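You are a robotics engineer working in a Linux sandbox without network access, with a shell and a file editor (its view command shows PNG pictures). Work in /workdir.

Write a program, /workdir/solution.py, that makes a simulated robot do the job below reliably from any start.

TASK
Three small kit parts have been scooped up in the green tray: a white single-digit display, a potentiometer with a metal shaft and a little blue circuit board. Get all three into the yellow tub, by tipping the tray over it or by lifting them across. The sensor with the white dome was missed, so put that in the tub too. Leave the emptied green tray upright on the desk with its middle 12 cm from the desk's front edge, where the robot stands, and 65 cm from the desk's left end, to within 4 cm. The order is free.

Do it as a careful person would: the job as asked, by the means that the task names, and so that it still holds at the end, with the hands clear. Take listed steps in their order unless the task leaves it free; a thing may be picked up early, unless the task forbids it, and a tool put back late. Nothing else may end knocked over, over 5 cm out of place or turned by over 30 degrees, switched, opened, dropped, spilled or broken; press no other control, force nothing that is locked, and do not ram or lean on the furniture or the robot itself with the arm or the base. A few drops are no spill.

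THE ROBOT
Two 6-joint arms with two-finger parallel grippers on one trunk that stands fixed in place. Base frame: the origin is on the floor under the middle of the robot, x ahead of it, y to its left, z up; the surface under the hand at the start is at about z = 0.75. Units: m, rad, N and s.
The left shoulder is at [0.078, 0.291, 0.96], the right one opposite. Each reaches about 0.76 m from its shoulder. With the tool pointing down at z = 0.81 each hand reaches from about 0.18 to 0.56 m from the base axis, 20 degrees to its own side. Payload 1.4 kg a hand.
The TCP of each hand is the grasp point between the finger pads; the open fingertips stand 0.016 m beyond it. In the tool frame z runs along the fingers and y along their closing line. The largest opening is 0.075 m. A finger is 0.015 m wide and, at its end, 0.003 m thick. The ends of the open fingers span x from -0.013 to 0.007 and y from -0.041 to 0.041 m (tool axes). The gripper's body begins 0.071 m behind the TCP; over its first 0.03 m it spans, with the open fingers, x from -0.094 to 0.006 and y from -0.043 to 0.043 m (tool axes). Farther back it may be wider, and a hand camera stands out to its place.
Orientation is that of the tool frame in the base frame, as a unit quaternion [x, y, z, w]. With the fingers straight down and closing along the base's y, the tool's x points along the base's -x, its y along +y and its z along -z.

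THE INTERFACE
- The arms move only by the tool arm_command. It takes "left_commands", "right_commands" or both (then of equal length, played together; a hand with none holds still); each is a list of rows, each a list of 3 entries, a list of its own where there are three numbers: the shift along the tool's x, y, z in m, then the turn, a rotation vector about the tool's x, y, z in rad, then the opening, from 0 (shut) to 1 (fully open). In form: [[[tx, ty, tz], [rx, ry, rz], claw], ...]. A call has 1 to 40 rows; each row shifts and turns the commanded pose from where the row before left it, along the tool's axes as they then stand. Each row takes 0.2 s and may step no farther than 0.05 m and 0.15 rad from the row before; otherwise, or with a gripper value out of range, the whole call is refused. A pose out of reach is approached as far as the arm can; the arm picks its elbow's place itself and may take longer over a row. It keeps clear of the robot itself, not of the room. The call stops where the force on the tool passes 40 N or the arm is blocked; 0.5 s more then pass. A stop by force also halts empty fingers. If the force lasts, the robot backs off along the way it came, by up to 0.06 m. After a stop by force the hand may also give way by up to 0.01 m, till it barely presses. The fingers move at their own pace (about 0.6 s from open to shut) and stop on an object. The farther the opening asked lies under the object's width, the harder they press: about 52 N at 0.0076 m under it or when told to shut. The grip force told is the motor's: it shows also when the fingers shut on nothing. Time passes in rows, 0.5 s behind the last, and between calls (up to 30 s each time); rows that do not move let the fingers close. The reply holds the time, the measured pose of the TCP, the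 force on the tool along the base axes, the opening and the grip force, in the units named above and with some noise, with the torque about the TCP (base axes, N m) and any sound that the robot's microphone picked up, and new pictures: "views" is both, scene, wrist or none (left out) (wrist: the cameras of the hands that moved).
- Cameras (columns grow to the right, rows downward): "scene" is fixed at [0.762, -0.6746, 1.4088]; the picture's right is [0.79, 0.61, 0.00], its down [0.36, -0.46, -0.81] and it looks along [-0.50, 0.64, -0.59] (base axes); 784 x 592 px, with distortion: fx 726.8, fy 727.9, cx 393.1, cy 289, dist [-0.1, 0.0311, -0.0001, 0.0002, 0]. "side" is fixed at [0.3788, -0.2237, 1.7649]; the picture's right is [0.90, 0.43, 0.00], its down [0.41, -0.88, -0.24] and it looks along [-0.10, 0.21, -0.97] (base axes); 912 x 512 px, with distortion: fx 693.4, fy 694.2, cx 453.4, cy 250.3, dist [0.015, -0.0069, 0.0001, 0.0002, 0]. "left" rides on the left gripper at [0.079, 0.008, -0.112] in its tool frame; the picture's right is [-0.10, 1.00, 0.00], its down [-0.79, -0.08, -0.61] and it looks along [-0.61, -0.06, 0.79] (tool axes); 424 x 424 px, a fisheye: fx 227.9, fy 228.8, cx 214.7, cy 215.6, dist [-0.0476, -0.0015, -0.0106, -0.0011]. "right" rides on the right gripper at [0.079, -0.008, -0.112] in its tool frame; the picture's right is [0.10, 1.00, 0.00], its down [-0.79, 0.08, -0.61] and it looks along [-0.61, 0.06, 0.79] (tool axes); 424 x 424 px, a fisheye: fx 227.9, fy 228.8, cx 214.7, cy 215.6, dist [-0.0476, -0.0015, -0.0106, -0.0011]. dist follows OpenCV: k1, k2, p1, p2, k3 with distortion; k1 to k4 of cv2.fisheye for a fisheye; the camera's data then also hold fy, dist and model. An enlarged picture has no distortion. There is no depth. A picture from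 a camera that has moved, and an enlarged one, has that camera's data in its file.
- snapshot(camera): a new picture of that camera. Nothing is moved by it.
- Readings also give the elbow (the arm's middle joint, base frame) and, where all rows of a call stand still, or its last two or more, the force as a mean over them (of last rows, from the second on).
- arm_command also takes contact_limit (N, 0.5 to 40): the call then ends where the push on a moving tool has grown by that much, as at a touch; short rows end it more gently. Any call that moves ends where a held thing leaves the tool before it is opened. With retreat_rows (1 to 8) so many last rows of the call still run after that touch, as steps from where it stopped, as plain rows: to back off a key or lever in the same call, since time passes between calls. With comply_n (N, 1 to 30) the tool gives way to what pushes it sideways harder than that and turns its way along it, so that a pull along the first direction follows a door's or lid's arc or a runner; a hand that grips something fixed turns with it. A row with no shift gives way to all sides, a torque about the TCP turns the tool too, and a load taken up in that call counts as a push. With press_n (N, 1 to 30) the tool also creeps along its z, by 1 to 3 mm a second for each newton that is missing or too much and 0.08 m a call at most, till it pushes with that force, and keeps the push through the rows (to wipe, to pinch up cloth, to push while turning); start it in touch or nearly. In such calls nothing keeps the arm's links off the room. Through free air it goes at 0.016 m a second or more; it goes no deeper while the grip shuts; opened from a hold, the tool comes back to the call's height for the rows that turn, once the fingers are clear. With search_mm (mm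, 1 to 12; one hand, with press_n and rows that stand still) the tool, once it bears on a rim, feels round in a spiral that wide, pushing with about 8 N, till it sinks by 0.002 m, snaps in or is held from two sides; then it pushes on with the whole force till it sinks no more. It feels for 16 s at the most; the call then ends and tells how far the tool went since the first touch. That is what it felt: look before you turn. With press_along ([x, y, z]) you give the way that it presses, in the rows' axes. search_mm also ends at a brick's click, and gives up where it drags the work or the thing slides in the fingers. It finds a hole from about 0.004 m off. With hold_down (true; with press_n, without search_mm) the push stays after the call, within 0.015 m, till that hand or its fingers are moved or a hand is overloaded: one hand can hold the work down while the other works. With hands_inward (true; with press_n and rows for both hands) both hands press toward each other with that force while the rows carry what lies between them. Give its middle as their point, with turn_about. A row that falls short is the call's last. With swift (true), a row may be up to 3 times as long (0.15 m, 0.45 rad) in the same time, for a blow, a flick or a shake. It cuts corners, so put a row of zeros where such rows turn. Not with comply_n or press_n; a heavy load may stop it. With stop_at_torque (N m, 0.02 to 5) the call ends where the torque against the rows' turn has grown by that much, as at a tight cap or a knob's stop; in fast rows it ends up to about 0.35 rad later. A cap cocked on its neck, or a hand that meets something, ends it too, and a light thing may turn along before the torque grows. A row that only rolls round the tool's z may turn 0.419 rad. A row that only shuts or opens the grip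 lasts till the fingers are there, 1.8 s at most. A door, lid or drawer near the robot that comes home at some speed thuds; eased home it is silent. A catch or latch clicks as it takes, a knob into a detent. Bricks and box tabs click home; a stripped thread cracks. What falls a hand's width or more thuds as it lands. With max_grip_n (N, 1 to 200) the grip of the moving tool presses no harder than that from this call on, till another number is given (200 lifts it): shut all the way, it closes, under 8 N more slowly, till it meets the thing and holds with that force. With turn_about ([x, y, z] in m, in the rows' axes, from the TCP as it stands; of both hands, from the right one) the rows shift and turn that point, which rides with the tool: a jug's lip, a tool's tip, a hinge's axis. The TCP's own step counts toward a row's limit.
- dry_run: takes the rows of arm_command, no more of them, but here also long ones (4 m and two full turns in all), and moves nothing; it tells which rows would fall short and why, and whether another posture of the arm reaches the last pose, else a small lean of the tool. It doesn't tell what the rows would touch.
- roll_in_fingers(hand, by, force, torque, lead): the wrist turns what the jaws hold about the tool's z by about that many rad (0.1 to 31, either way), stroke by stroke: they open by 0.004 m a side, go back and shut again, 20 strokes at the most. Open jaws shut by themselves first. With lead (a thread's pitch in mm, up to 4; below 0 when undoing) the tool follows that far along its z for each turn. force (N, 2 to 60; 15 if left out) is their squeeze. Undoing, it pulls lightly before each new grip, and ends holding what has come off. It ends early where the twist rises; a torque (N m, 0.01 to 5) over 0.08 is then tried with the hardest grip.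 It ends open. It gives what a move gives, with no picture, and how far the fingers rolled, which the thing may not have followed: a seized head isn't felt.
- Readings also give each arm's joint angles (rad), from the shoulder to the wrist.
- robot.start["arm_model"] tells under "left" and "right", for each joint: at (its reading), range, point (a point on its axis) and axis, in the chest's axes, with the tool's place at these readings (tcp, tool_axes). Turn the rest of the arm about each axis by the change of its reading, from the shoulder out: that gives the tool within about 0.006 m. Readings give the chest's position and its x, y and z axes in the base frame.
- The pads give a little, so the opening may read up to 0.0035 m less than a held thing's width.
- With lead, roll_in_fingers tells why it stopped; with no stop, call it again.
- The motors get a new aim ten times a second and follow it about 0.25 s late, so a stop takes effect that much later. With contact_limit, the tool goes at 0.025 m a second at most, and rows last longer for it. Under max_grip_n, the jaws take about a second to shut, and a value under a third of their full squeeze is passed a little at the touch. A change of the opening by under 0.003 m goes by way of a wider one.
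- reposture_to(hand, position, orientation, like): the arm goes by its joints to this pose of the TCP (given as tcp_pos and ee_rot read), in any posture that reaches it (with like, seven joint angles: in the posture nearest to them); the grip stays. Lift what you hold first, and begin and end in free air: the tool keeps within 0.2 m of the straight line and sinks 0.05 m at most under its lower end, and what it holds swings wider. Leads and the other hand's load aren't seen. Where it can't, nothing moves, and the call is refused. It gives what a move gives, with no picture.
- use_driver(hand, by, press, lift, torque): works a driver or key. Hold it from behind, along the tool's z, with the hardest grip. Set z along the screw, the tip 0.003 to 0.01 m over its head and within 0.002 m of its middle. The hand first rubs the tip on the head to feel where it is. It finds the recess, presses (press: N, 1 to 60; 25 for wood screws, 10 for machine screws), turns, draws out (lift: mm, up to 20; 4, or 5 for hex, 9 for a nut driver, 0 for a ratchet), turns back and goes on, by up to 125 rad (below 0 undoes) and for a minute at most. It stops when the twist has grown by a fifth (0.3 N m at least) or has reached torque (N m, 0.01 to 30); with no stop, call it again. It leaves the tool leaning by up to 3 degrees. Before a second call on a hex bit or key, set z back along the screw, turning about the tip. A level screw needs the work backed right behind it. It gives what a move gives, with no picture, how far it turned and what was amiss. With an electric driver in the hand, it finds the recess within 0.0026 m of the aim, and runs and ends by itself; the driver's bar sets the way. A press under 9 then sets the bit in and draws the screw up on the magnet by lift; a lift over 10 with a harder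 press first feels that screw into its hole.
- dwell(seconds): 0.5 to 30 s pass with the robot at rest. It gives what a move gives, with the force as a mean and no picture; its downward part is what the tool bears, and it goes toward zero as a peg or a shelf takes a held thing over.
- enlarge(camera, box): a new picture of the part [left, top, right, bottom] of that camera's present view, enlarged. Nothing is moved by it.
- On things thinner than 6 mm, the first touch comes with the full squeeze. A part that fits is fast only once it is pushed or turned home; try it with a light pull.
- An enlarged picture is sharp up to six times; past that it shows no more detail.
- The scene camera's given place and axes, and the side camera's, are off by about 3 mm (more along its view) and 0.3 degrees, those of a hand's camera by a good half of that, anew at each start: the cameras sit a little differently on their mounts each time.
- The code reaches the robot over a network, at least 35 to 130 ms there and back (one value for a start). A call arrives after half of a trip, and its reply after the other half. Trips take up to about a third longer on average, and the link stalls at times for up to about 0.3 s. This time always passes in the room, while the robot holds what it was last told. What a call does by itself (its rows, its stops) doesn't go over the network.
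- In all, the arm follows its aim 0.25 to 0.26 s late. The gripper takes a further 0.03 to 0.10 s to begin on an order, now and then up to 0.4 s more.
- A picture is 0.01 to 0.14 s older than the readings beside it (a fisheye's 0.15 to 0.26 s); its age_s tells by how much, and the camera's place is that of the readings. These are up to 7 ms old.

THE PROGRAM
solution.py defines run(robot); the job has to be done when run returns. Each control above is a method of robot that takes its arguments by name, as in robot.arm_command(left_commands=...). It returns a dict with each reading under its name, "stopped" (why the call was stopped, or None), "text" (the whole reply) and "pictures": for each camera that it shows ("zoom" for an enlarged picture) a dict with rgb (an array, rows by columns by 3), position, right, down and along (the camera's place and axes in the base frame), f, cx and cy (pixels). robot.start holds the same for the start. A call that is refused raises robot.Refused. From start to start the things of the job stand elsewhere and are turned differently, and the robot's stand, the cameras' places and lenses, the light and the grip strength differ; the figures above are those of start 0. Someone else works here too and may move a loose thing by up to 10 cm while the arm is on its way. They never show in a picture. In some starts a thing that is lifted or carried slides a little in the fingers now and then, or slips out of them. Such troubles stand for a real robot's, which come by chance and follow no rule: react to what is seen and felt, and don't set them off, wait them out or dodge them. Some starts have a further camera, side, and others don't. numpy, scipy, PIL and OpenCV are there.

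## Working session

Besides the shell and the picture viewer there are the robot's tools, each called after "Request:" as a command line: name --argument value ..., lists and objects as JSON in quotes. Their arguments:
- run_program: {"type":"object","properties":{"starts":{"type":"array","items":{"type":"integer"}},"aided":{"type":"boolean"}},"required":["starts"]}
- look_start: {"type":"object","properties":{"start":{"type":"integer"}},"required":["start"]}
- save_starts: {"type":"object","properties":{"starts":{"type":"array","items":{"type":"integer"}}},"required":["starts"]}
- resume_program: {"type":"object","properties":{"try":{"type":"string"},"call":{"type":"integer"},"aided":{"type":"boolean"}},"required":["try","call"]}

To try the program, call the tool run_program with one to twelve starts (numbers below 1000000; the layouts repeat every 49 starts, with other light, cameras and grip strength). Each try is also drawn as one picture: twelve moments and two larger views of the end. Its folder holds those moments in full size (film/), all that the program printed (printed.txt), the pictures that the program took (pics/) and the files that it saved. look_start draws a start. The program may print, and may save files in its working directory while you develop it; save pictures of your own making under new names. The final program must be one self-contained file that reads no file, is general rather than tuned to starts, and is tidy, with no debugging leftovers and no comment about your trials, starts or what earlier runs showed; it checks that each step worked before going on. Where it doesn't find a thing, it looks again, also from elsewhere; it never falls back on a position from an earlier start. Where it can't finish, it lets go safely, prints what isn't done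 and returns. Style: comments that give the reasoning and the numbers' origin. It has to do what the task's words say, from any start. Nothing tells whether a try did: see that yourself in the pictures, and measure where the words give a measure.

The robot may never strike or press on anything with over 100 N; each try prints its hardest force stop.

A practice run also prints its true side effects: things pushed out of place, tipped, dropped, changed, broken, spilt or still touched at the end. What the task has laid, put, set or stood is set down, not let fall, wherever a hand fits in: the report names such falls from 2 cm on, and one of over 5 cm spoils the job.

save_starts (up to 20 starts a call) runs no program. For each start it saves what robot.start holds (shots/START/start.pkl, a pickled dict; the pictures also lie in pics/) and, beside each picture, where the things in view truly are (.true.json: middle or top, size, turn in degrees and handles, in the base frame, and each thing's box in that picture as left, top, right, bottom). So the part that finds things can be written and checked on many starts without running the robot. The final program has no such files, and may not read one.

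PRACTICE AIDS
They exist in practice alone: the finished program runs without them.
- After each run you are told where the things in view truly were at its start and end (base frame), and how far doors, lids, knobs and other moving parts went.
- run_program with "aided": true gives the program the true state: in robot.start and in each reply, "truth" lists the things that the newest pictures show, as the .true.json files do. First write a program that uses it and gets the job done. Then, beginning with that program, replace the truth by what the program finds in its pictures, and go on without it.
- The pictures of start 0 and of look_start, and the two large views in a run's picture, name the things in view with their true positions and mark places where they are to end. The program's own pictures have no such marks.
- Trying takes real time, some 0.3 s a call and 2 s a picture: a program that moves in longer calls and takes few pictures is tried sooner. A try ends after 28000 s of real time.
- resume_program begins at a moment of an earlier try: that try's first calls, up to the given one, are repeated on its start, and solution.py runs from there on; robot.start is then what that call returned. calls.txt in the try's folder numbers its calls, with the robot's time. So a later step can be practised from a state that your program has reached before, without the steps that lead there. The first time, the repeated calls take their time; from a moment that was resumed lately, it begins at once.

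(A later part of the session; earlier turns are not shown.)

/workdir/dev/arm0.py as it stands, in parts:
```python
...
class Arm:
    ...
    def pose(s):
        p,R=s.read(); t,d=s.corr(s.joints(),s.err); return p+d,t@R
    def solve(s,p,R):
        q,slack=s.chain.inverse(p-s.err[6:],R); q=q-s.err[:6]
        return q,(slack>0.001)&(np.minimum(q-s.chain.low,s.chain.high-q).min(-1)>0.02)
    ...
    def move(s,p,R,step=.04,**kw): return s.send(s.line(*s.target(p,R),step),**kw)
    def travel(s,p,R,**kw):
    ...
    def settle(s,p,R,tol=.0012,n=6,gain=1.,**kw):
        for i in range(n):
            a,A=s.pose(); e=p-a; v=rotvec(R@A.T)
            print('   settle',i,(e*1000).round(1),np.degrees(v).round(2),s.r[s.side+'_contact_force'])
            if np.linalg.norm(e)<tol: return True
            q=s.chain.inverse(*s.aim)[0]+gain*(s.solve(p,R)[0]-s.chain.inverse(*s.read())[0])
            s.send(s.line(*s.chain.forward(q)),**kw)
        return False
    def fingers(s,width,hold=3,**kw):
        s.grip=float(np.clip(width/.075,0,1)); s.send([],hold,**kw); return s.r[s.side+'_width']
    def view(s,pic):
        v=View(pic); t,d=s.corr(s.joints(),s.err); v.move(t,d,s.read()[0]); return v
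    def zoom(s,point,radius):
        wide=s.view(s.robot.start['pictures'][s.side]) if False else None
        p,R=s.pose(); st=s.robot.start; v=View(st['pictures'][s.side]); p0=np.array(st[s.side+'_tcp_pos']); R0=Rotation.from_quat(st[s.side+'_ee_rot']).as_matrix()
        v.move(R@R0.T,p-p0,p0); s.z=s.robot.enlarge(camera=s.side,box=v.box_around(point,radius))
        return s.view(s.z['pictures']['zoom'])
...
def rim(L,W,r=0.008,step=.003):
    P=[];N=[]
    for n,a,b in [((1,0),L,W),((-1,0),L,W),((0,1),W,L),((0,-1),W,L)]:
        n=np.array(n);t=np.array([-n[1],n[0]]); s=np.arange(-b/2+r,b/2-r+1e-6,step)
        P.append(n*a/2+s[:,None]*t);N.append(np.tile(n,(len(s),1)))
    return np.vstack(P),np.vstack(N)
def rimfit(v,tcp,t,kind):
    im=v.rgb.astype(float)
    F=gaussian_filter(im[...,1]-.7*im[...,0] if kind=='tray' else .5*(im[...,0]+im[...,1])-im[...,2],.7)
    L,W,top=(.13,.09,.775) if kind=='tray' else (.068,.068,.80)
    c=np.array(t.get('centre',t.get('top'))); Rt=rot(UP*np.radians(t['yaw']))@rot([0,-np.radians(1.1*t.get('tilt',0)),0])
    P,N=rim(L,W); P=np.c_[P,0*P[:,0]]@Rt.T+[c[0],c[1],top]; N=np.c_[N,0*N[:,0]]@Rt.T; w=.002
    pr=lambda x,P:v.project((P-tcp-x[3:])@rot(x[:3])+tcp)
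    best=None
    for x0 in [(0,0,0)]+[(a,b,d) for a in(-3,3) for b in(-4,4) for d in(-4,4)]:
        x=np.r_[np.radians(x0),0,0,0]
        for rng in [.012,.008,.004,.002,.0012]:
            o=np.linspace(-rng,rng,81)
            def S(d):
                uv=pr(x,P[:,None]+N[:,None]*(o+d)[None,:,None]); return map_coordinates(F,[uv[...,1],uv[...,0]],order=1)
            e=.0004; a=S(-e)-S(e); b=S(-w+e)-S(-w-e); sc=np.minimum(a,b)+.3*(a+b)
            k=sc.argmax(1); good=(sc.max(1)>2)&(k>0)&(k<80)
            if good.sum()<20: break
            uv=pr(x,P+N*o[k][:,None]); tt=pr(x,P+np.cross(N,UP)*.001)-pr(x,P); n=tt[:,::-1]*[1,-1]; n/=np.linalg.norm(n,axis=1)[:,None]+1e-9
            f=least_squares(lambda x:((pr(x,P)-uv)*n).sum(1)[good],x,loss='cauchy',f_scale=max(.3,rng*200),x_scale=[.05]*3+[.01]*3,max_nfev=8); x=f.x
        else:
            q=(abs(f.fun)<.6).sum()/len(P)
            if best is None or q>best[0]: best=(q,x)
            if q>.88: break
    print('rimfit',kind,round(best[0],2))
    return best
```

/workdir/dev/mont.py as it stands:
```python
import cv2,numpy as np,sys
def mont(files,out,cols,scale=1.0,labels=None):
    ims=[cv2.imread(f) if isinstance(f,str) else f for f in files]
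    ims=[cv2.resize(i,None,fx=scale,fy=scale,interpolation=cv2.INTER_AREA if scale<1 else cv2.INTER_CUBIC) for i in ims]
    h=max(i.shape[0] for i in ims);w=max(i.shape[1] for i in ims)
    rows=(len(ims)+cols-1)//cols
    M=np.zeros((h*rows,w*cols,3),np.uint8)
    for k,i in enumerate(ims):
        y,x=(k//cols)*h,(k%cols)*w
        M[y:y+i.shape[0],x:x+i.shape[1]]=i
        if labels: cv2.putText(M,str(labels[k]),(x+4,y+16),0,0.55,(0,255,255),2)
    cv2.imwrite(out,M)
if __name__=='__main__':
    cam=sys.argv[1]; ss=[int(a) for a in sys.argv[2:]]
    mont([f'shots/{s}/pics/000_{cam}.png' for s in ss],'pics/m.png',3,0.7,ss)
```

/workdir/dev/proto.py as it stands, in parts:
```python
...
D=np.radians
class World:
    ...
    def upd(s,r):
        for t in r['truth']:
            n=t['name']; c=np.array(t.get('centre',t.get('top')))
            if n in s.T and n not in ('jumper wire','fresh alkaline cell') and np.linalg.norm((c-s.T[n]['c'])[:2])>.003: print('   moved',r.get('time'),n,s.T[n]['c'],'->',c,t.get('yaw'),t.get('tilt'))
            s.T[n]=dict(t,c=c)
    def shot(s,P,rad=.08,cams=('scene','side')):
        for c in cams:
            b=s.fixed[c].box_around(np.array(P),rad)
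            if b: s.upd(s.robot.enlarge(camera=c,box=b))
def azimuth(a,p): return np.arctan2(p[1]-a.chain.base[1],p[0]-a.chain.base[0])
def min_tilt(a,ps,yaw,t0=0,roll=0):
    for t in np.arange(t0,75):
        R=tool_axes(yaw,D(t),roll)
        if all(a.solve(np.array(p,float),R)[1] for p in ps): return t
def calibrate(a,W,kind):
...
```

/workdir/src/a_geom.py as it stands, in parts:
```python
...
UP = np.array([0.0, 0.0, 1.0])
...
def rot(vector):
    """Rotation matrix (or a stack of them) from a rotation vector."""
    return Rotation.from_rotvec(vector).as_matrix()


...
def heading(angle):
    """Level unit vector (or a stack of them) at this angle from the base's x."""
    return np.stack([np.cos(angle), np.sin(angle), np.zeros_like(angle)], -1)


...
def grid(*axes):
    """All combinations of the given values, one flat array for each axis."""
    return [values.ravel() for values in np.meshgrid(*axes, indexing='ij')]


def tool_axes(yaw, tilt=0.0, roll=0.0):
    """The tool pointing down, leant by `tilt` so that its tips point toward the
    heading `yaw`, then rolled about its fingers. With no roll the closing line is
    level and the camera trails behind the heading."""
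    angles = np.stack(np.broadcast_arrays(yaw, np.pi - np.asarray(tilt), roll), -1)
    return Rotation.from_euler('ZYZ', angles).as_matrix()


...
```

View /workdir/pics/m.png

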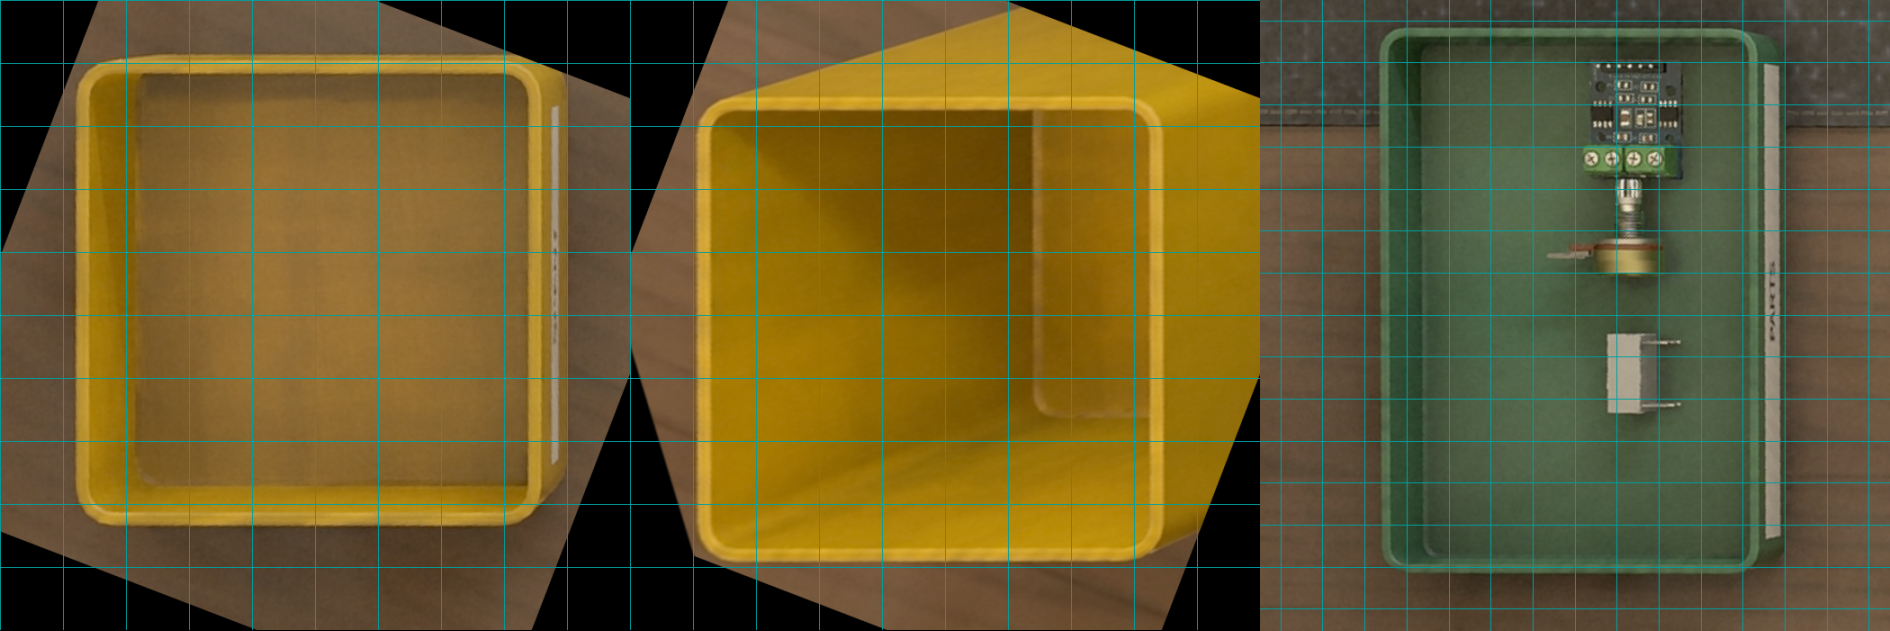

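```bash
cd /workdir; sed -i 's/(.068,.068,.80)/(.074,.074,.80)/' dev/arm0.py; cat >> dev/proto.py <<'E'
def hand_points(opening,side):
    P=[]
    for z in list(np.arange(.016,-.03,-.003))+list(np.arange(-.032,-.062,-.006)):
        zs=[-.06,-.05,-.035,0,.016]; far=np.interp(z,zs,[-.095,-.09,-.055,-.022,-.007]); t=np.interp(z,zs,[.025,.021,.017,.006,.003])
        xs=np.linspace(far,.007,int((.007-far)/.006)+2)
        for sg in(1,-1):
            for y in(opening/2,opening/2+t): P+=[(x,sg*y,z) for x in xs]
    P+=[(x,y,z) for x in np.linspace(-.1,.012,9) for y in np.linspace(-.045,.045,7) for z in(-.062,-.085) if z>-.07 or abs(y)>.04 or x<-.09 or x>.01]
    sy=.008 if side=='left' else -.008
    P+=[(x,sy*x/.087,-.117) for x in np.arange(0,.08,.01)]
    P+=[(.087+.016*np.cos(a),sy+y,-.122+.016*np.sin(a)) for a in np.arange(8)*np.pi/4 for y in(-.011,.011)]
    return np.array(P)
def walls(c,yaw,L,W,top,bottom=.75):
    P,_=rim(L-.002,W-.002,.001,.002); return np.vstack([np.c_[P,np.full(len(P),z)] for z in np.arange(top,bottom,-.003)])@rot(UP*yaw).T+[c[0],c[1],0]
def solid(c,yaw,L,W,top):
    x,y=grid(np.arange(-L/2,L/2+1e-4,.003),np.arange(-W/2,W/2+1e-4,.003))
    return np.vstack([np.c_[x,y,np.full(len(x),z)] for z in (top,top-.006,top-.012)])@rot(UP*yaw).T+[c[0],c[1],0]
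def beam(P):
    d=np.abs(P-[.05,0,.83])-[.12,.425,.03]; return np.linalg.norm(np.maximum(d,0),axis=-1)+np.minimum(d.max(-1),0)
def clearance(tree,pts,p,R):
    Q=pts@R.T+p; low=Q[Q[:,2]<.82]
    d=tree.query(low,distance_upper_bound=.02)[0].min() if len(low) else .02
    return min(d,.02),beam(Q).min(),Q[:,2].min()
def clutter(W):
    d=W.T['desk']; Rd=rot(UP*D(d['yaw']+90)); f=lambda x,y:d['c']+Rd@[x-.65,y+.2,0]; y0=D(d['yaw']+90)
    return np.vstack([walls(f(.572,.001),y0+D(-7),.188,.16,.788),solid(f(.53,-.109),y0,.1,.08,.768),solid(f(.479,-.214),y0,.075,.127,.77),solid(f(.553,-.199),y0,.08,.067,.765),solid(f(.683,-.123),y0+D(27),.068,.062,.768)])
E
cat > solution.py <<'E'
import sys; sys.path.insert(0,'/workdir/dev')
from proto import *
import pickle
def run(robot):
    W=World(robot); L=Arm(robot,'left'); a=Arm(robot,'right'); log=[]
    L.travel([.30,.38,1.0],tool_axes(D(20),D(10)))
    def look(c,p,R,rad):
        a.travel(p,R,hold=1,views='wrist'); wide=a.view(a.r['pictures']['right']); v=a.zoom(c,rad); W.upd(a.z); log.append((wide,v,dict(W.T),a.pose()))
    tub=W.T['spent cell tub']['c']; az=azimuth(a,tub)
    a.travel([.33,-.33,1.0],tool_axes(0,D(10)))
    if tub[0]>.27: calibrate(a,W,'tub')
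    calibrate(a,W,'tray')
    c=W.T['motion sensor']['c']; az=azimuth(a,c)
    for back,h in[(.12,.22),(.05,.12)]:
        p=c-heading(az)*back+UP*h; t=min_tilt(a,[p+heading(az)*.01],az); look(c,p,tool_axes(az,D(t)),.06)
    W.shot(c,.06)
    tree=cKDTree(clutter(W)); pts=hand_points(.042,'right')
    c=W.T['motion sensor']['c']*[1,1,0]+UP*.766
    yaw,tilt,roll=grid(az+D(np.arange(-30,46,7.5)),D(np.arange(10,66,1.5)),D(np.arange(-75,76,7.5)))
    R=tool_axes(yaw,tilt,roll); p=c-R@[-.002,0,.010]
    ok=a.solve(p+heading(az)*.004,R)[1]&a.solve(p+UP*.04-R[...,2]*.02,R)[1]
    cost=np.abs(np.degrees(np.arcsin(R[:,2,1])))*.1+np.abs(np.degrees(tilt)-20)*.05+np.abs(np.degrees(yaw-az))*.02
    res=[]
    for i in np.flatnonzero(ok)[np.argsort(cost[ok])][:3000]:
        cl=clearance(tree,pts[pts[:,2]>-.1],p[i],R[i]); cam=clearance(tree,pts[pts[:,2]<-.1],p[i],R[i])
        res.append((cost[i]+1500*max(0,.005-cl[0])+600*max(0,.012-cam[0])+1500*max(0,.755-cl[2]),i,cl,cam))
    res.sort()
    for sc,i,cl,cam in res[:4]: print(round(sc,2),np.degrees([yaw[i]-az,tilt[i],roll[i],np.arcsin(R[i,2,1])]).round(),np.array(cl),np.array(cam))
    i=res[0][1]; p,R=p[i],R[i]; a.grip=.042/.075
    look(c,p+UP*.05-R[:,2]*.02,R,.04)
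    a.move(p+UP*.025-R[:,2]*.01,R); a.settle(p+UP*.022-R[:,2]*.01,R,.002); look(c,p+UP*.022-R[:,2]*.01,R,.04)
    a.move(p+UP*.004,R,step=.01); a.settle(p,R,.0015,3); a.zoom(c,.04); W.shot(c,.06)
    print('width',a.fingers(0,6,max_grip_n=20),a.r[a.side+'_gripper_force']); a.zoom(c,.04)
    a.move(p+UP*.06-R[:,2]*.02,R,step=.02); wd=a.r['right_width']; print('width',wd); a.zoom(a.pose()[0],.04); W.upd(a.z); W.shot(a.pose()[0],.06)
    pickle.dump(log,open('log.pkl','wb'))
    tub=W.T['spent cell tub']; az=azimuth(a,tub['c']); tree=cKDTree(walls(tub['c'],D(tub['yaw']),.074,.074,.8)); pts=hand_points(wd+.006,'right')
    yaw,tilt,dx=grid(D(np.arange(-90,91,7.5)),D(np.arange(-20,40,5)),[-.012,-.006,0,.006])
    R=tool_axes(yaw,tilt); p=tub['c']*[1,1,0]+UP*.777+heading(yaw)*dx[:,None]-R@[0,0,.016]
    ok=a.solve(p,R)[1]&a.solve(p+UP*.05,R)[1]; res=[]
    for i in np.flatnonzero(ok):
        cl=clearance(tree,pts,p[i],R[i]); res.append((-min(cl[0],.008)*2-min(cl[1],.02)+abs(yaw[i]-az)*.002+abs(dx[i])*.1,i,cl))
    res.sort()
    for sc,i,cl in res[:4]: print(round(sc,4),np.degrees([yaw[i],tilt[i]]).round(),dx[i],np.array(cl),a.solve(p[i],R[i])[0])
    i=res[0][1]; p,R=p[i],R[i]
    if p[0]<.28: a.travel(p+[.1,0,.08],R)
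    a.move(p+UP*.05,R) if p[0]<.28 else a.travel(p+UP*.05,R)
    print(a.r['right_width']); a.settle(p+UP*.045,R,.002,3); a.zoom(tub['c'],.06); a.move(p+UP*.004,R,step=.01); a.settle(p,R,.002,3); W.shot(tub['c'],.08)
    a.fingers(wd+.008); a.move(p+UP*.06,R,step=.02); a.zoom(tub['c'],.06); W.upd(a.z)
E
cat > dev/zm.py <<'E'
import sys; sys.path.insert(0,'/workdir/dev')
from mont import mont; import glob,cv2
ims=[];lab=[]
for r in sys.argv[1:]:
    r,_,rg=r.partition(':'); lo,hi=map(int,rg.split('-')) if rg else (0,9999)
    for f in sorted(glob.glob(f'/workdir/runs/{r}/pics/*zoom*.png')):
        n=int(f.split('/')[-1].split('_')[0])
        if not lo<=n<=hi: continue
        i=cv2.imread(f); h,w=i.shape[:2]; ims.append(cv2.resize(i[:,(w-h)//2:(w+h)//2] if w>=h else i,(424,424),interpolation=cv2.INTER_AREA)); lab.append(r.split('start')[-1]+':'+str(n))
cols=4 if len(ims)<=8 else 5 if len(ims)<=15 else 7 if len(ims)<=35 else 9
mont(ims,'/workdir/pics/m.png',cols,min(1,1800/424/cols),lab)
E
```

```text
(no output)
```

Request:
run_program --starts '[8,14]' --aided true

```text
start 8: the program ran to its end; ended at 44 s after 47 calls; force stops 0; side effects: spent tub was pushed out of place; picture: runs/008_start8/film.png
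truly, at the start (base frame, m): motion sensor middle [0.719, -0.007, 0.764], turned -34.0 degrees; spent cell tub top [0.374, 0.068, 0.752], turned 136.0 degrees; motor driver board middle [0.537, 0.2, 0.76], turned -90.0 degrees; single-digit display middle [0.475, 0.197, 0.759], turned -90.0 degrees; potentiometer middle [0.506, 0.205, 0.762], turned -90.0 degrees; parts tray middle [0.493, 0.21, 0.763], turned 0.0 degrees; desk middle [0.75, -0.1, 0.375], turned -90.0 degrees; spent cell tub middle [0.374, 0.068, 0.775], turned 136.0 degrees; potentiometer shaft middle [0.518, 0.2, 0.762], turned to 0.0 degrees (shut 0.0, open 300.0); fan rig switch middle [0.599, -0.57, 0.779], slid to 0.0 (shut 0.0, open 0.008); fresh alkaline cell middle [0.657, -0.39, 0.761], turned -90.0 degrees; sleeved remote control middle [0.62, -0.244, 0.756], turned -168.0 degrees; jumper wire middle [0.634, 0.071, 0.755], turned 0.0 degrees; jumper wire middle [0.638, 0.074, 0.755], turned 0.0 degrees; fresh alkaline cell middle [0.674, -0.39, 0.761], turned -90.0 degrees; fan rig shaft middle [0.638, -0.624, 0.821], turned to 0.0 degrees (shut 0.0, open 360.0)
truly, at the end (base frame, m): motion sensor middle [0.719, -0.007, 0.764], turned -34.0 degrees; spent cell tub top [0.32, 0.079, 0.752], turned 141.0 degrees; motor driver board middle [0.537, 0.2, 0.76], turned -90.0 degrees; single-digit display middle [0.475, 0.197, 0.759], turned -90.0 degrees; potentiometer middle [0.506, 0.205, 0.762], turned -90.0 degrees; parts tray middle [0.493, 0.21, 0.763], turned 0.0 degrees; desk middle [0.75, -0.1, 0.375], turned -90.0 degrees; spent cell tub middle [0.32, 0.079, 0.775], turned 141.0 degrees; potentiometer shaft middle [0.518, 0.2, 0.762], turned to 0.0 degrees (shut 0.0, open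 300.0); jumper wire middle [0.618, 0.097, 0.755], turned -7.0 degrees; jumper wire middle [0.623, 0.101, 0.755], turned -8.0 degrees; rainbow ribbon cable middle [0.647, 0.107, 0.765], turned -9.0 degrees; sealed controller board pack middle [0.629, -0.012, 0.761], turned -2.0 degrees; sealed character display pack middle [0.579, -0.115, 0.761], turned 0.0 degrees; clear kit box middle [0.657, 0.128, 0.77], turned -17.0 degrees; ultrasonic sensor middle [0.646, -0.059, 0.759], turned -72.0 degrees
truly, parts that move: potentiometer shaft turns from 0 (shut) to 300 (open) degrees: 0 at the start, 0 to 0 on the way, 0 at the end; fan rig switch slides from 0 (shut) to 8 (open) mm: 0 at the start, 0 to 0 on the way, 0 at the end; fan rig shaft turns from 0 (shut) to 360 (open) degrees: 0 at the start, 0 to 0 on the way, 0 at the end; speed knob turns from 0 (shut) to 270 (open) degrees: 0 at the start, 0 to 0 on the way, 0 at the end; kit box lid turns from 0 (shut) to 186 (open) degrees: 186 at the start, 186 to 186 on the way, 186 at the end; contact spring slides from 0 (shut) to 8 (open) mm: -0 at the start, -0 to -0 on the way, -0 at the end
ring [ 0.771 -0.053  0.761] -> [ 0.757 -0.026  0.761] None None
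   moved None contact spring [ 0.757 -0.026  0.761] -> [0.785 0.006 0.761] None None
   moved None contact spring [0.785 0.006 0.761] -> [ 0.771 -0.053  0.761] None None
   moved None contact spring [ 0.771 -0.053  0.761] -> [ 0.757 -0.026  0.761] None None
   moved None contact spring [ 0.757 -0.026  0.761] -> [0.785 0.006 0.761] None None
   moved None contact spring [0.785 0.006 0.761] -> [ 0.771 -0.053  0.761] None None
-0.0359 [53.  5.] 0.0 [0.0083 0.1395 0.7764] [ 0.8544  1.1288  0.8193  1.1091  1.5253 -0.0072]
-0.0359 [53. 10.] 0.0 [0.0115 0.1301 0.7758] [ 0.8528  0.9989  1.0678  0.9033  1.5207 -0.0082]
-0.0359 [53. 15.] 0.0 [0.0148 0.1216 0.7752] [ 0.851   0.8989  1.2624  0.7215  1.5158 -0.0089]
-0.0359 [53. 20.] 0.0 [0.0176 0.1145 0.7746] [ 0.8492  0.817   1.4289  0.5499  1.5107 -0.0093]
OFF [-0.015  -0.0123 -0.0245] time: 34.2
left_tcp_pos: [0.3005, 0.3806, 0.9976]
left_ee_rot: [-0.175, 0.981, 0.015, 0.083]
left_contact_force: [3.1, 0.5, 0.9]
left_ft_torque: [-0.01, 0.01, 0.03]
left_width: 0.0752
left_gripper_force: 0.0
left_joint angles: [-0.326, -0.056, 0.0, 1.794, 1.236, 1.574, 0.026]
left_elbow: [0.0652, 0.3019, 1.2239]
right_tcp_pos: [0.3576, 0.0577, 0.8209]
right_ee_rot: [-0.41, 0.909, 0.048, -0.059]
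right_contact_force: [5.9, 6.0, 0.2]
right_ft_torque: [-0.03, 0.03, 0.01]
right_width: 0.0
right_gripper_force: 0.2
right_joint angles: [0.831, 1.304, 0.0, 0.401, 1.506, 1.436, -0.021]
right_elbow: [0.2451, -0.0971, 1.0302]
right hand out of reach, approached as far as the arm can: row 9 (row 9: joint 4 at its end (1 is at the shoulder); short by 0.01 m and 0.035 rad)
right joints allow a turn about the tool's z of: [2.094, -2.094]
chest position: [0.0001, 0.0001, 0.9599]
chest axes: [[1.0, 0.0, 0.0], [0.0, 1.0, 0.0], [0.0, 0.0, 1.0]]
0.0
   settle 0 [15.2 12.8 20.6] [ 3.32 -9.67  0.49] [5.9, 6.0, 0.2]
   settle 1 [0.6 1.7 3.5] [ 0.31 -0.63 -0.03] [3.2, 2.8, 0.7]
   settle 2 [0.1 0.2 1.1] [ 0.18  0.2  -0.25] [8.8, 9.7, -0.2]
   settle 0 [ -0.4   0.9 -16.9] [-0.17  0.67 -0.07] [0.2, 1.1, 1.7]
   settle 1 [ 0.4 -0.   6.1] [ 0.22 -0.16 -0.11] [1.0, 1.5, 0.6]
   settle 2 [1.3 1.7 4.9] [ 0.53 -0.53 -0.13] [-3.7, -3.8, -0.9]
   moved None spent cell tub [0.374 0.068 0.752] -> [0.322 0.078 0.752] 139.0 None
   moved None rainbow ribbon cable [0.667 0.083 0.766] -> [0.647 0.107 0.765] -9.0 0
   moved None sealed controller board pack [ 0.636 -0.01   0.76 ] -> [ 0.629 -0.012  0.761] -2.0 2

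start 14: the program ran to its end; ended at 34 s after 45 calls; force stops 0; side effects: none; picture: runs/008_start14/film.png
truly, at the start (base frame, m): motion sensor middle [0.468, -0.478, 0.764], turned -79.0 degrees; spent cell tub top [0.202, -0.167, 0.752], turned 132.0 degrees; motor driver board middle [0.485, -0.203, 0.76], turned -135.0 degrees; single-digit display middle [0.44, -0.161, 0.759], turned -135.0 degrees; potentiometer middle [0.467, -0.178, 0.762], turned -135.0 degrees; parts tray middle [0.461, -0.164, 0.763], turned -45.0 degrees; desk middle [0.424, -0.566, 0.375], turned -135.0 degrees; spent cell tub middle [0.202, -0.167, 0.775], turned 132.0 degrees; sealed character display pack middle [0.293, -0.455, 0.761], turned -45.0 degrees; sealed controller board pack middle [0.407, -0.421, 0.76], turned -45.0 degrees; sealed diode pack middle [0.356, -0.496, 0.758], turned -45.0 degrees; ultrasonic sensor middle [0.38, -0.463, 0.759], turned -150.0 degrees; jumper wire middle [0.442, -0.363, 0.755], turned -45.0 degrees; jumper wire middle [0.463, -0.363, 0.755], turned -45.0 degrees; jumper wire middle [0.468, -0.364, 0.755], turned -45.0 degrees; rainbow ribbon cable middle [0.495, -0.378, 0.766], turned -45.0 degrees
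truly, at the end (base frame, m): motion sensor middle [0.23, -0.166, 0.764], turned -68.0 degrees; spent cell tub top [0.202, -0.167, 0.752], turned 132.0 degrees; motor driver board middle [0.485, -0.203, 0.76], turned -135.0 degrees; single-digit display middle [0.44, -0.161, 0.759], turned -135.0 degrees; potentiometer middle [0.467, -0.178, 0.762], turned -135.0 degrees; parts tray middle [0.461, -0.164, 0.763], turned -45.0 degrees; desk middle [0.424, -0.566, 0.375], turned -135.0 degrees; spent cell tub middle [0.202, -0.167, 0.775], turned 132.0 degrees; potentiometer shaft middle [0.472, -0.189, 0.762], turned to 0.0 degrees (shut 0.0, open 300.0); sealed character display pack middle [0.293, -0.455, 0.761], turned -45.0 degrees; jumper wire middle [0.443, -0.363, 0.755], turned -44.0 degrees; sealed controller board pack middle [0.405, -0.419, 0.76], turned -46.0 degrees; jumper wire middle [0.464, -0.363, 0.755], turned -45.0 degrees; jumper wire middle [0.469, -0.364, 0.755], turned -45.0 degrees; ultrasonic sensor middle [0.38, -0.463, 0.759], turned -148.0 degrees; sealed diode pack middle [0.356, -0.496, 0.758], turned -45.0 degrees
truly, parts that move: contact spring slides from 0 (shut) to 8 (open) mm: -0 at the start, -0 to -0 on the way, -0 at the end; potentiometer shaft turns from 0 (shut) to 300 (open) degrees: 0 at the start, 0 to 0 on the way, 0 at the end
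73 -0.548  0.761] -> [ 0.481 -0.519  0.761] None None
   moved None contact spring [ 0.481 -0.519  0.761] -> [ 0.473 -0.548  0.761] None None
   moved None contact spring [ 0.473 -0.548  0.761] -> [ 0.523 -0.515  0.761] None None
   settle 0 [ 4.1  0.5 -5.8] [-0.18 -0.05 -0.19] [-2.2, 1.0, 1.2]
   settle 1 [-1.9 -0.1 -1.9] [-0.07  0.58 -0.25] [-4.9, 0.6, 2.5]
   settle 2 [-2.2  0.3 -1.8] [0.37 0.46 0.19] [-1.7, -0.6, 1.4]
   moved None contact spring [ 0.523 -0.515  0.761] -> [ 0.481 -0.519  0.761] None None
   moved None contact spring [ 0.481 -0.519  0.761] -> [ 0.473 -0.548  0.761] None None
   moved None contact spring [ 0.473 -0.548  0.761] -> [ 0.523 -0.515  0.761] None None
   moved None contact spring [ 0.523 -0.515  0.761] -> [ 0.481 -0.519  0.761] None None
   moved None contact spring [ 0.481 -0.519  0.761] -> [ 0.473 -0.548  0.761] None None
   moved None contact spring [ 0.473 -0.548  0.761] -> [ 0.523 -0.515  0.761] None None
width 0.0241 19.1
width 0.0241
   moved None motion sensor [ 0.468 -0.478  0.764] -> [ 0.447 -0.471  0.831] -83.0 2
   moved None contact spring [ 0.523 -0.515  0.761] -> [ 0.481 -0.519  0.761] None None
   moved None sealed controller board pack [ 0.408 -0.421  0.76 ] -> [ 0.405 -0.419  0.76 ] -46.0 0
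   moved None contact spring [ 0.481 -0.519  0.761] -> [ 0.473 -0.548  0.761] None None
   moved None contact spring [ 0.473 -0.548  0.761] -> [ 0.481 -0.519  0.761] None None
   moved None contact spring [ 0.481 -0.519  0.761] -> [ 0.473 -0.548  0.761] None None
   moved None contact spring [ 0.473 -0.548  0.761] -> [ 0.481 -0.519  0.761] None None
   moved None contact spring [ 0.481 -0.519  0.761] -> [ 0.473 -0.548  0.761] None None
-0.0218 [ 7. -5.] 0.0 [0.0015 0.021  0.7764] [0.5971 0.2611 2.3829 0.6109 1.5308 0.4669]
-0.0214 [ 0. -5.] 0.0 [0.0015 0.0268 0.7764] [0.5699 0.2482 2.4006 0.6017 1.523  0.5704]
-0.0214 [ 0. -5.] -0.006 [0.0017 0.0208 0.7764] [0.5832 0.2324 2.4219 0.5955 1.522  0.5837]
-0.0213 [0. 0.] 0.0 [0.0014 0.02   0.777 ] [0.606  0.1733 2.4711 0.5326 1.5699 0.6082]
0.0241
   settle 0 [-1.   0.2 -5.2] [ 0.08  0.17 -0.29] [4.6, 0.6, -0.1]
   settle 1 [-0.1 -0.1 -1.6] [-0.07  0.51 -0.29] [0.0, -0.8, 1.1]
   settle 0 [-1.3 -0.8 -5.4] [-0.31  0.72 -0.16] [-0.4, -0.1, 2.4]
   settle 1 [ 1.5  0.3 -1. ] [ 0.07  0.17 -0.29] [0.5, -0.7, 2.4]
   moved None motion sensor [ 0.447 -0.471  0.831] -> [ 0.205 -0.171  0.784] -80.0 49
   moved None motion sensor [ 0.205 -0.171  0.784] -> [ 0.23  -0.166  0.764] -68.0 140
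```

```bash
cd /workdir; ls; ls dev src runs; cat src/a_geom.py; cat solution.py
```

```text
dev
pics
runs
shots
solution.py
src
start0
dev:
__pycache__
arm0.py
cal.pkl
cam.py
kin.py
lst.py
mont.py
mv.py
proto.py
t1.py
t2.py
t3.py
t4.py
t5.py
t6.py
t7.py
zm.py

runs:
004_start0
005_start0
005_start7
006_start0
007_start0
008_start14
008_start8

src:
__pycache__
a_geom.py
import cv2
import numpy as np
from scipy.ndimage import gaussian_filter, map_coordinates
from scipy.optimize import least_squares
from scipy.spatial import cKDTree
from scipy.spatial.transform import Rotation

DESK = 0.75
UP = np.array([0.0, 0.0, 1.0])


# ---------------------------------------------------------------- geometry

def rot(vector):
    """Rotation matrix (or a stack of them) from a rotation vector."""
    return Rotation.from_rotvec(vector).as_matrix()


def rotvec(matrix):
    return Rotation.from_matrix(matrix).as_rotvec()


def heading(angle):
    """Level unit vector (or a stack of them) at this angle from the base's x."""
    return np.stack([np.cos(angle), np.sin(angle), np.zeros_like(angle)], -1)


def wrap(angle, period=2 * np.pi):
    return (angle + period / 2) % period - period / 2


def dot(a, b):
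    return np.sum(a * b, -1)


def grid(*axes):
    """All combinations of the given values, one flat array for each axis."""
    return [values.ravel() for values in np.meshgrid(*axes, indexing='ij')]


def tool_axes(yaw, tilt=0.0, roll=0.0):
    """The tool pointing down, leant by `tilt` so that its tips point toward the
    heading `yaw`, then rolled about its fingers. With no roll the closing line is
    level and the camera trails behind the heading."""
    angles = np.stack(np.broadcast_arrays(yaw, np.pi - np.asarray(tilt), roll), -1)
    return Rotation.from_euler('ZYZ', angles).as_matrix()


class View:
    """A picture together with the model of the camera that took it."""

    def __init__(self, picture):
        self.rgb = picture['rgb']
        self.position = np.array(picture['position'], float)
        u, _, vt = np.linalg.svd([picture['right'], picture['down'], picture['along']])
        self.axes = u @ vt
        self.focal = np.array([picture['f'], picture.get('fy', picture['f'])])
        self.centre = np.array([picture['cx'], picture['cy']])
        self.fisheye = picture.get('model') == 'fisheye'
        k = list(picture.get('dist', np.zeros(5)))
        # The tangential terms (0.0002 at most) move no pixel by more than 0.2.
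        radial = k[:4] if self.fisheye else [k[0], k[1], k[4]]
        self.lens = np.poly1d(radial[::-1] + [1.0])
        self.size = np.array(self.rgb.shape[1::-1])

    def project(self, points):
        """Pixels of base-frame points; far outside the picture for unseen ones."""
        local = (np.asarray(points) - self.position) @ self.axes.T
        sideways = np.hypot(local[..., 0], local[..., 1]) + 1e-12
        angle = np.arctan2(sideways, local[..., 2])
        radius = angle if self.fisheye else np.tan(np.minimum(angle, 1.4))
        scale = radius * self.lens(radius ** 2) / sideways
        pixels = self.centre + self.focal * local[..., :2] * scale[..., None]
        # The fisheye's image circle ends near 1.03 rad from its axis.
        return np.where((angle < (1.03 if self.fisheye else 1.4))[..., None], pixels, -1e4)

    def rays(self, pixels):
        flat = (np.asarray(pixels, float) - self.centre) / self.focal
        bent = np.linalg.norm(flat, axis=-1, keepdims=True) + 1e-12
        radius = bent
        for _ in range(8):
            radius = bent / self.lens(radius ** 2)
        angle = radius if self.fisheye else np.arctan(radius)
        return np.concatenate([flat / bent * np.sin(angle), np.cos(angle)], -1) @ self.axes

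    def on_plane(self, pixels, z):
        """Where the pixels' rays meet the level plane at height z."""
        rays = self.rays(pixels)
        return self.position + rays * (z - self.position[2]) / np.minimum(rays[..., 2:], -0.02)

    def shows(self, points, margin=0):
        pixels = self.project(points)
        return np.all((pixels >= margin) & (pixels <= self.size - 1 - margin), -1)

    def sample(self, image, points, outside=0.0):
        """Values of an image of this view's size where the points appear in it."""
        pixels = self.project(points)
        return map_coordinates(image, [pixels[..., 1], pixels[..., 0]], order=1, cval=outside)

    def box_around(self, point, radius):
        """The part of the picture that holds a ball of this radius."""
        ball = point + radius * np.vstack([self.axes, -self.axes])
        pixels = self.project(ball[self.project(ball)[:, 0] > -1e3])
        if len(pixels) < 3:
            return None
        low = np.clip(pixels.min(0), 0, self.size).astype(int)
        high = np.clip(pixels.max(0), 0, self.size).astype(int)
        return [*low.tolist(), *high.tolist()] if min(high - low) >= 12 else None

    def move(self, turn, shift, pivot):
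        """Turn the camera about a pivot and shift it, to correct its given place."""
        self.position = pivot + turn @ (self.position - pivot) + shift
        self.axes = self.axes @ turn.T
import sys; sys.path.insert(0,'/workdir/dev')
from proto import *
import pickle
def run(robot):
    W=World(robot); L=Arm(robot,'left'); a=Arm(robot,'right'); log=[]
    L.travel([.30,.38,1.0],tool_axes(D(20),D(10)))
    def look(c,p,R,rad):
        a.travel(p,R,hold=1,views='wrist'); wide=a.view(a.r['pictures']['right']); v=a.zoom(c,rad); W.upd(a.z); log.append((wide,v,dict(W.T),a.pose()))
    tub=W.T['spent cell tub']['c']; az=azimuth(a,tub)
    a.travel([.33,-.33,1.0],tool_axes(0,D(10)))
    if tub[0]>.27: calibrate(a,W,'tub')
    calibrate(a,W,'tray')
    c=W.T['motion sensor']['c']; az=azimuth(a,c)
    for back,h in[(.12,.22),(.05,.12)]:
        p=c-heading(az)*back+UP*h; t=min_tilt(a,[p+heading(az)*.01],az); look(c,p,tool_axes(az,D(t)),.06)
    W.shot(c,.06)
    tree=cKDTree(clutter(W)); pts=hand_points(.042,'right')
    c=W.T['motion sensor']['c']*[1,1,0]+UP*.766
    yaw,tilt,roll=grid(az+D(np.arange(-30,46,7.5)),D(np.arange(10,66,1.5)),D(np.arange(-75,76,7.5)))
    R=tool_axes(yaw,tilt,roll); p=c-R@[-.002,0,.010]
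    ok=a.solve(p+heading(az)*.004,R)[1]&a.solve(p+UP*.04-R[...,2]*.02,R)[1]
    cost=np.abs(np.degrees(np.arcsin(R[:,2,1])))*.1+np.abs(np.degrees(tilt)-20)*.05+np.abs(np.degrees(yaw-az))*.02
    res=[]
    for i in np.flatnonzero(ok)[np.argsort(cost[ok])][:3000]:
        cl=clearance(tree,pts[pts[:,2]>-.1],p[i],R[i]); cam=clearance(tree,pts[pts[:,2]<-.1],p[i],R[i])
        res.append((cost[i]+1500*max(0,.005-cl[0])+600*max(0,.012-cam[0])+1500*max(0,.755-cl[2]),i,cl,cam))
    res.sort()
    for sc,i,cl,cam in res[:4]: print(round(sc,2),np.degrees([yaw[i]-az,tilt[i],roll[i],np.arcsin(R[i,2,1])]).round(),np.array(cl),np.array(cam))
    i=res[0][1]; p,R=p[i],R[i]; a.grip=.042/.075
    look(c,p+UP*.05-R[:,2]*.02,R,.04)
    a.move(p+UP*.025-R[:,2]*.01,R); a.settle(p+UP*.022-R[:,2]*.01,R,.002); look(c,p+UP*.022-R[:,2]*.01,R,.04)
    a.move(p+UP*.004,R,step=.01); a.settle(p,R,.0015,3); a.zoom(c,.04); W.shot(c,.06)
    print('width',a.fingers(0,6,max_grip_n=20),a.r[a.side+'_gripper_force']); a.zoom(c,.04)
    a.move(p+UP*.06-R[:,2]*.02,R,step=.02); wd=a.r['right_width']; print('width',wd); a.zoom(a.pose()[0],.04); W.upd(a.z); W.shot(a.pose()[0],.06)
    pickle.dump(log,open('log.pkl','wb'))
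    tub=W.T['spent cell tub']; az=azimuth(a,tub['c']); tree=cKDTree(walls(tub['c'],D(tub['yaw']),.074,.074,.8)); pts=hand_points(wd+.006,'right')
    yaw,tilt,dx=grid(D(np.arange(-90,91,7.5)),D(np.arange(-20,40,5)),[-.012,-.006,0,.006])
    R=tool_axes(yaw,tilt); p=tub['c']*[1,1,0]+UP*.777+heading(yaw)*dx[:,None]-R@[0,0,.016]
    ok=a.solve(p,R)[1]&a.solve(p+UP*.05,R)[1]; res=[]
    for i in np.flatnonzero(ok):
        cl=clearance(tree,pts,p[i],R[i]); res.append((-min(cl[0],.008)*2-min(cl[1],.02)+abs(yaw[i]-az)*.002+abs(dx[i])*.1,i,cl))
    res.sort()
    for sc,i,cl in res[:4]: print(round(sc,4),np.degrees([yaw[i],tilt[i]]).round(),dx[i],np.array(cl),a.solve(p[i],R[i])[0])
    i=res[0][1]; p,R=p[i],R[i]
    if p[0]<.28: a.travel(p+[.1,0,.08],R)
    a.move(p+UP*.05,R) if p[0]<.28 else a.travel(p+UP*.05,R)
    print(a.r['right_width']); a.settle(p+UP*.045,R,.002,3); a.zoom(tub['c'],.06); a.move(p+UP*.004,R,step=.01); a.settle(p,R,.002,3); W.shot(tub['c'],.08)
    a.fingers(wd+.008); a.move(p+UP*.06,R,step=.02); a.zoom(tub['c'],.06); W.upd(a.z)
```

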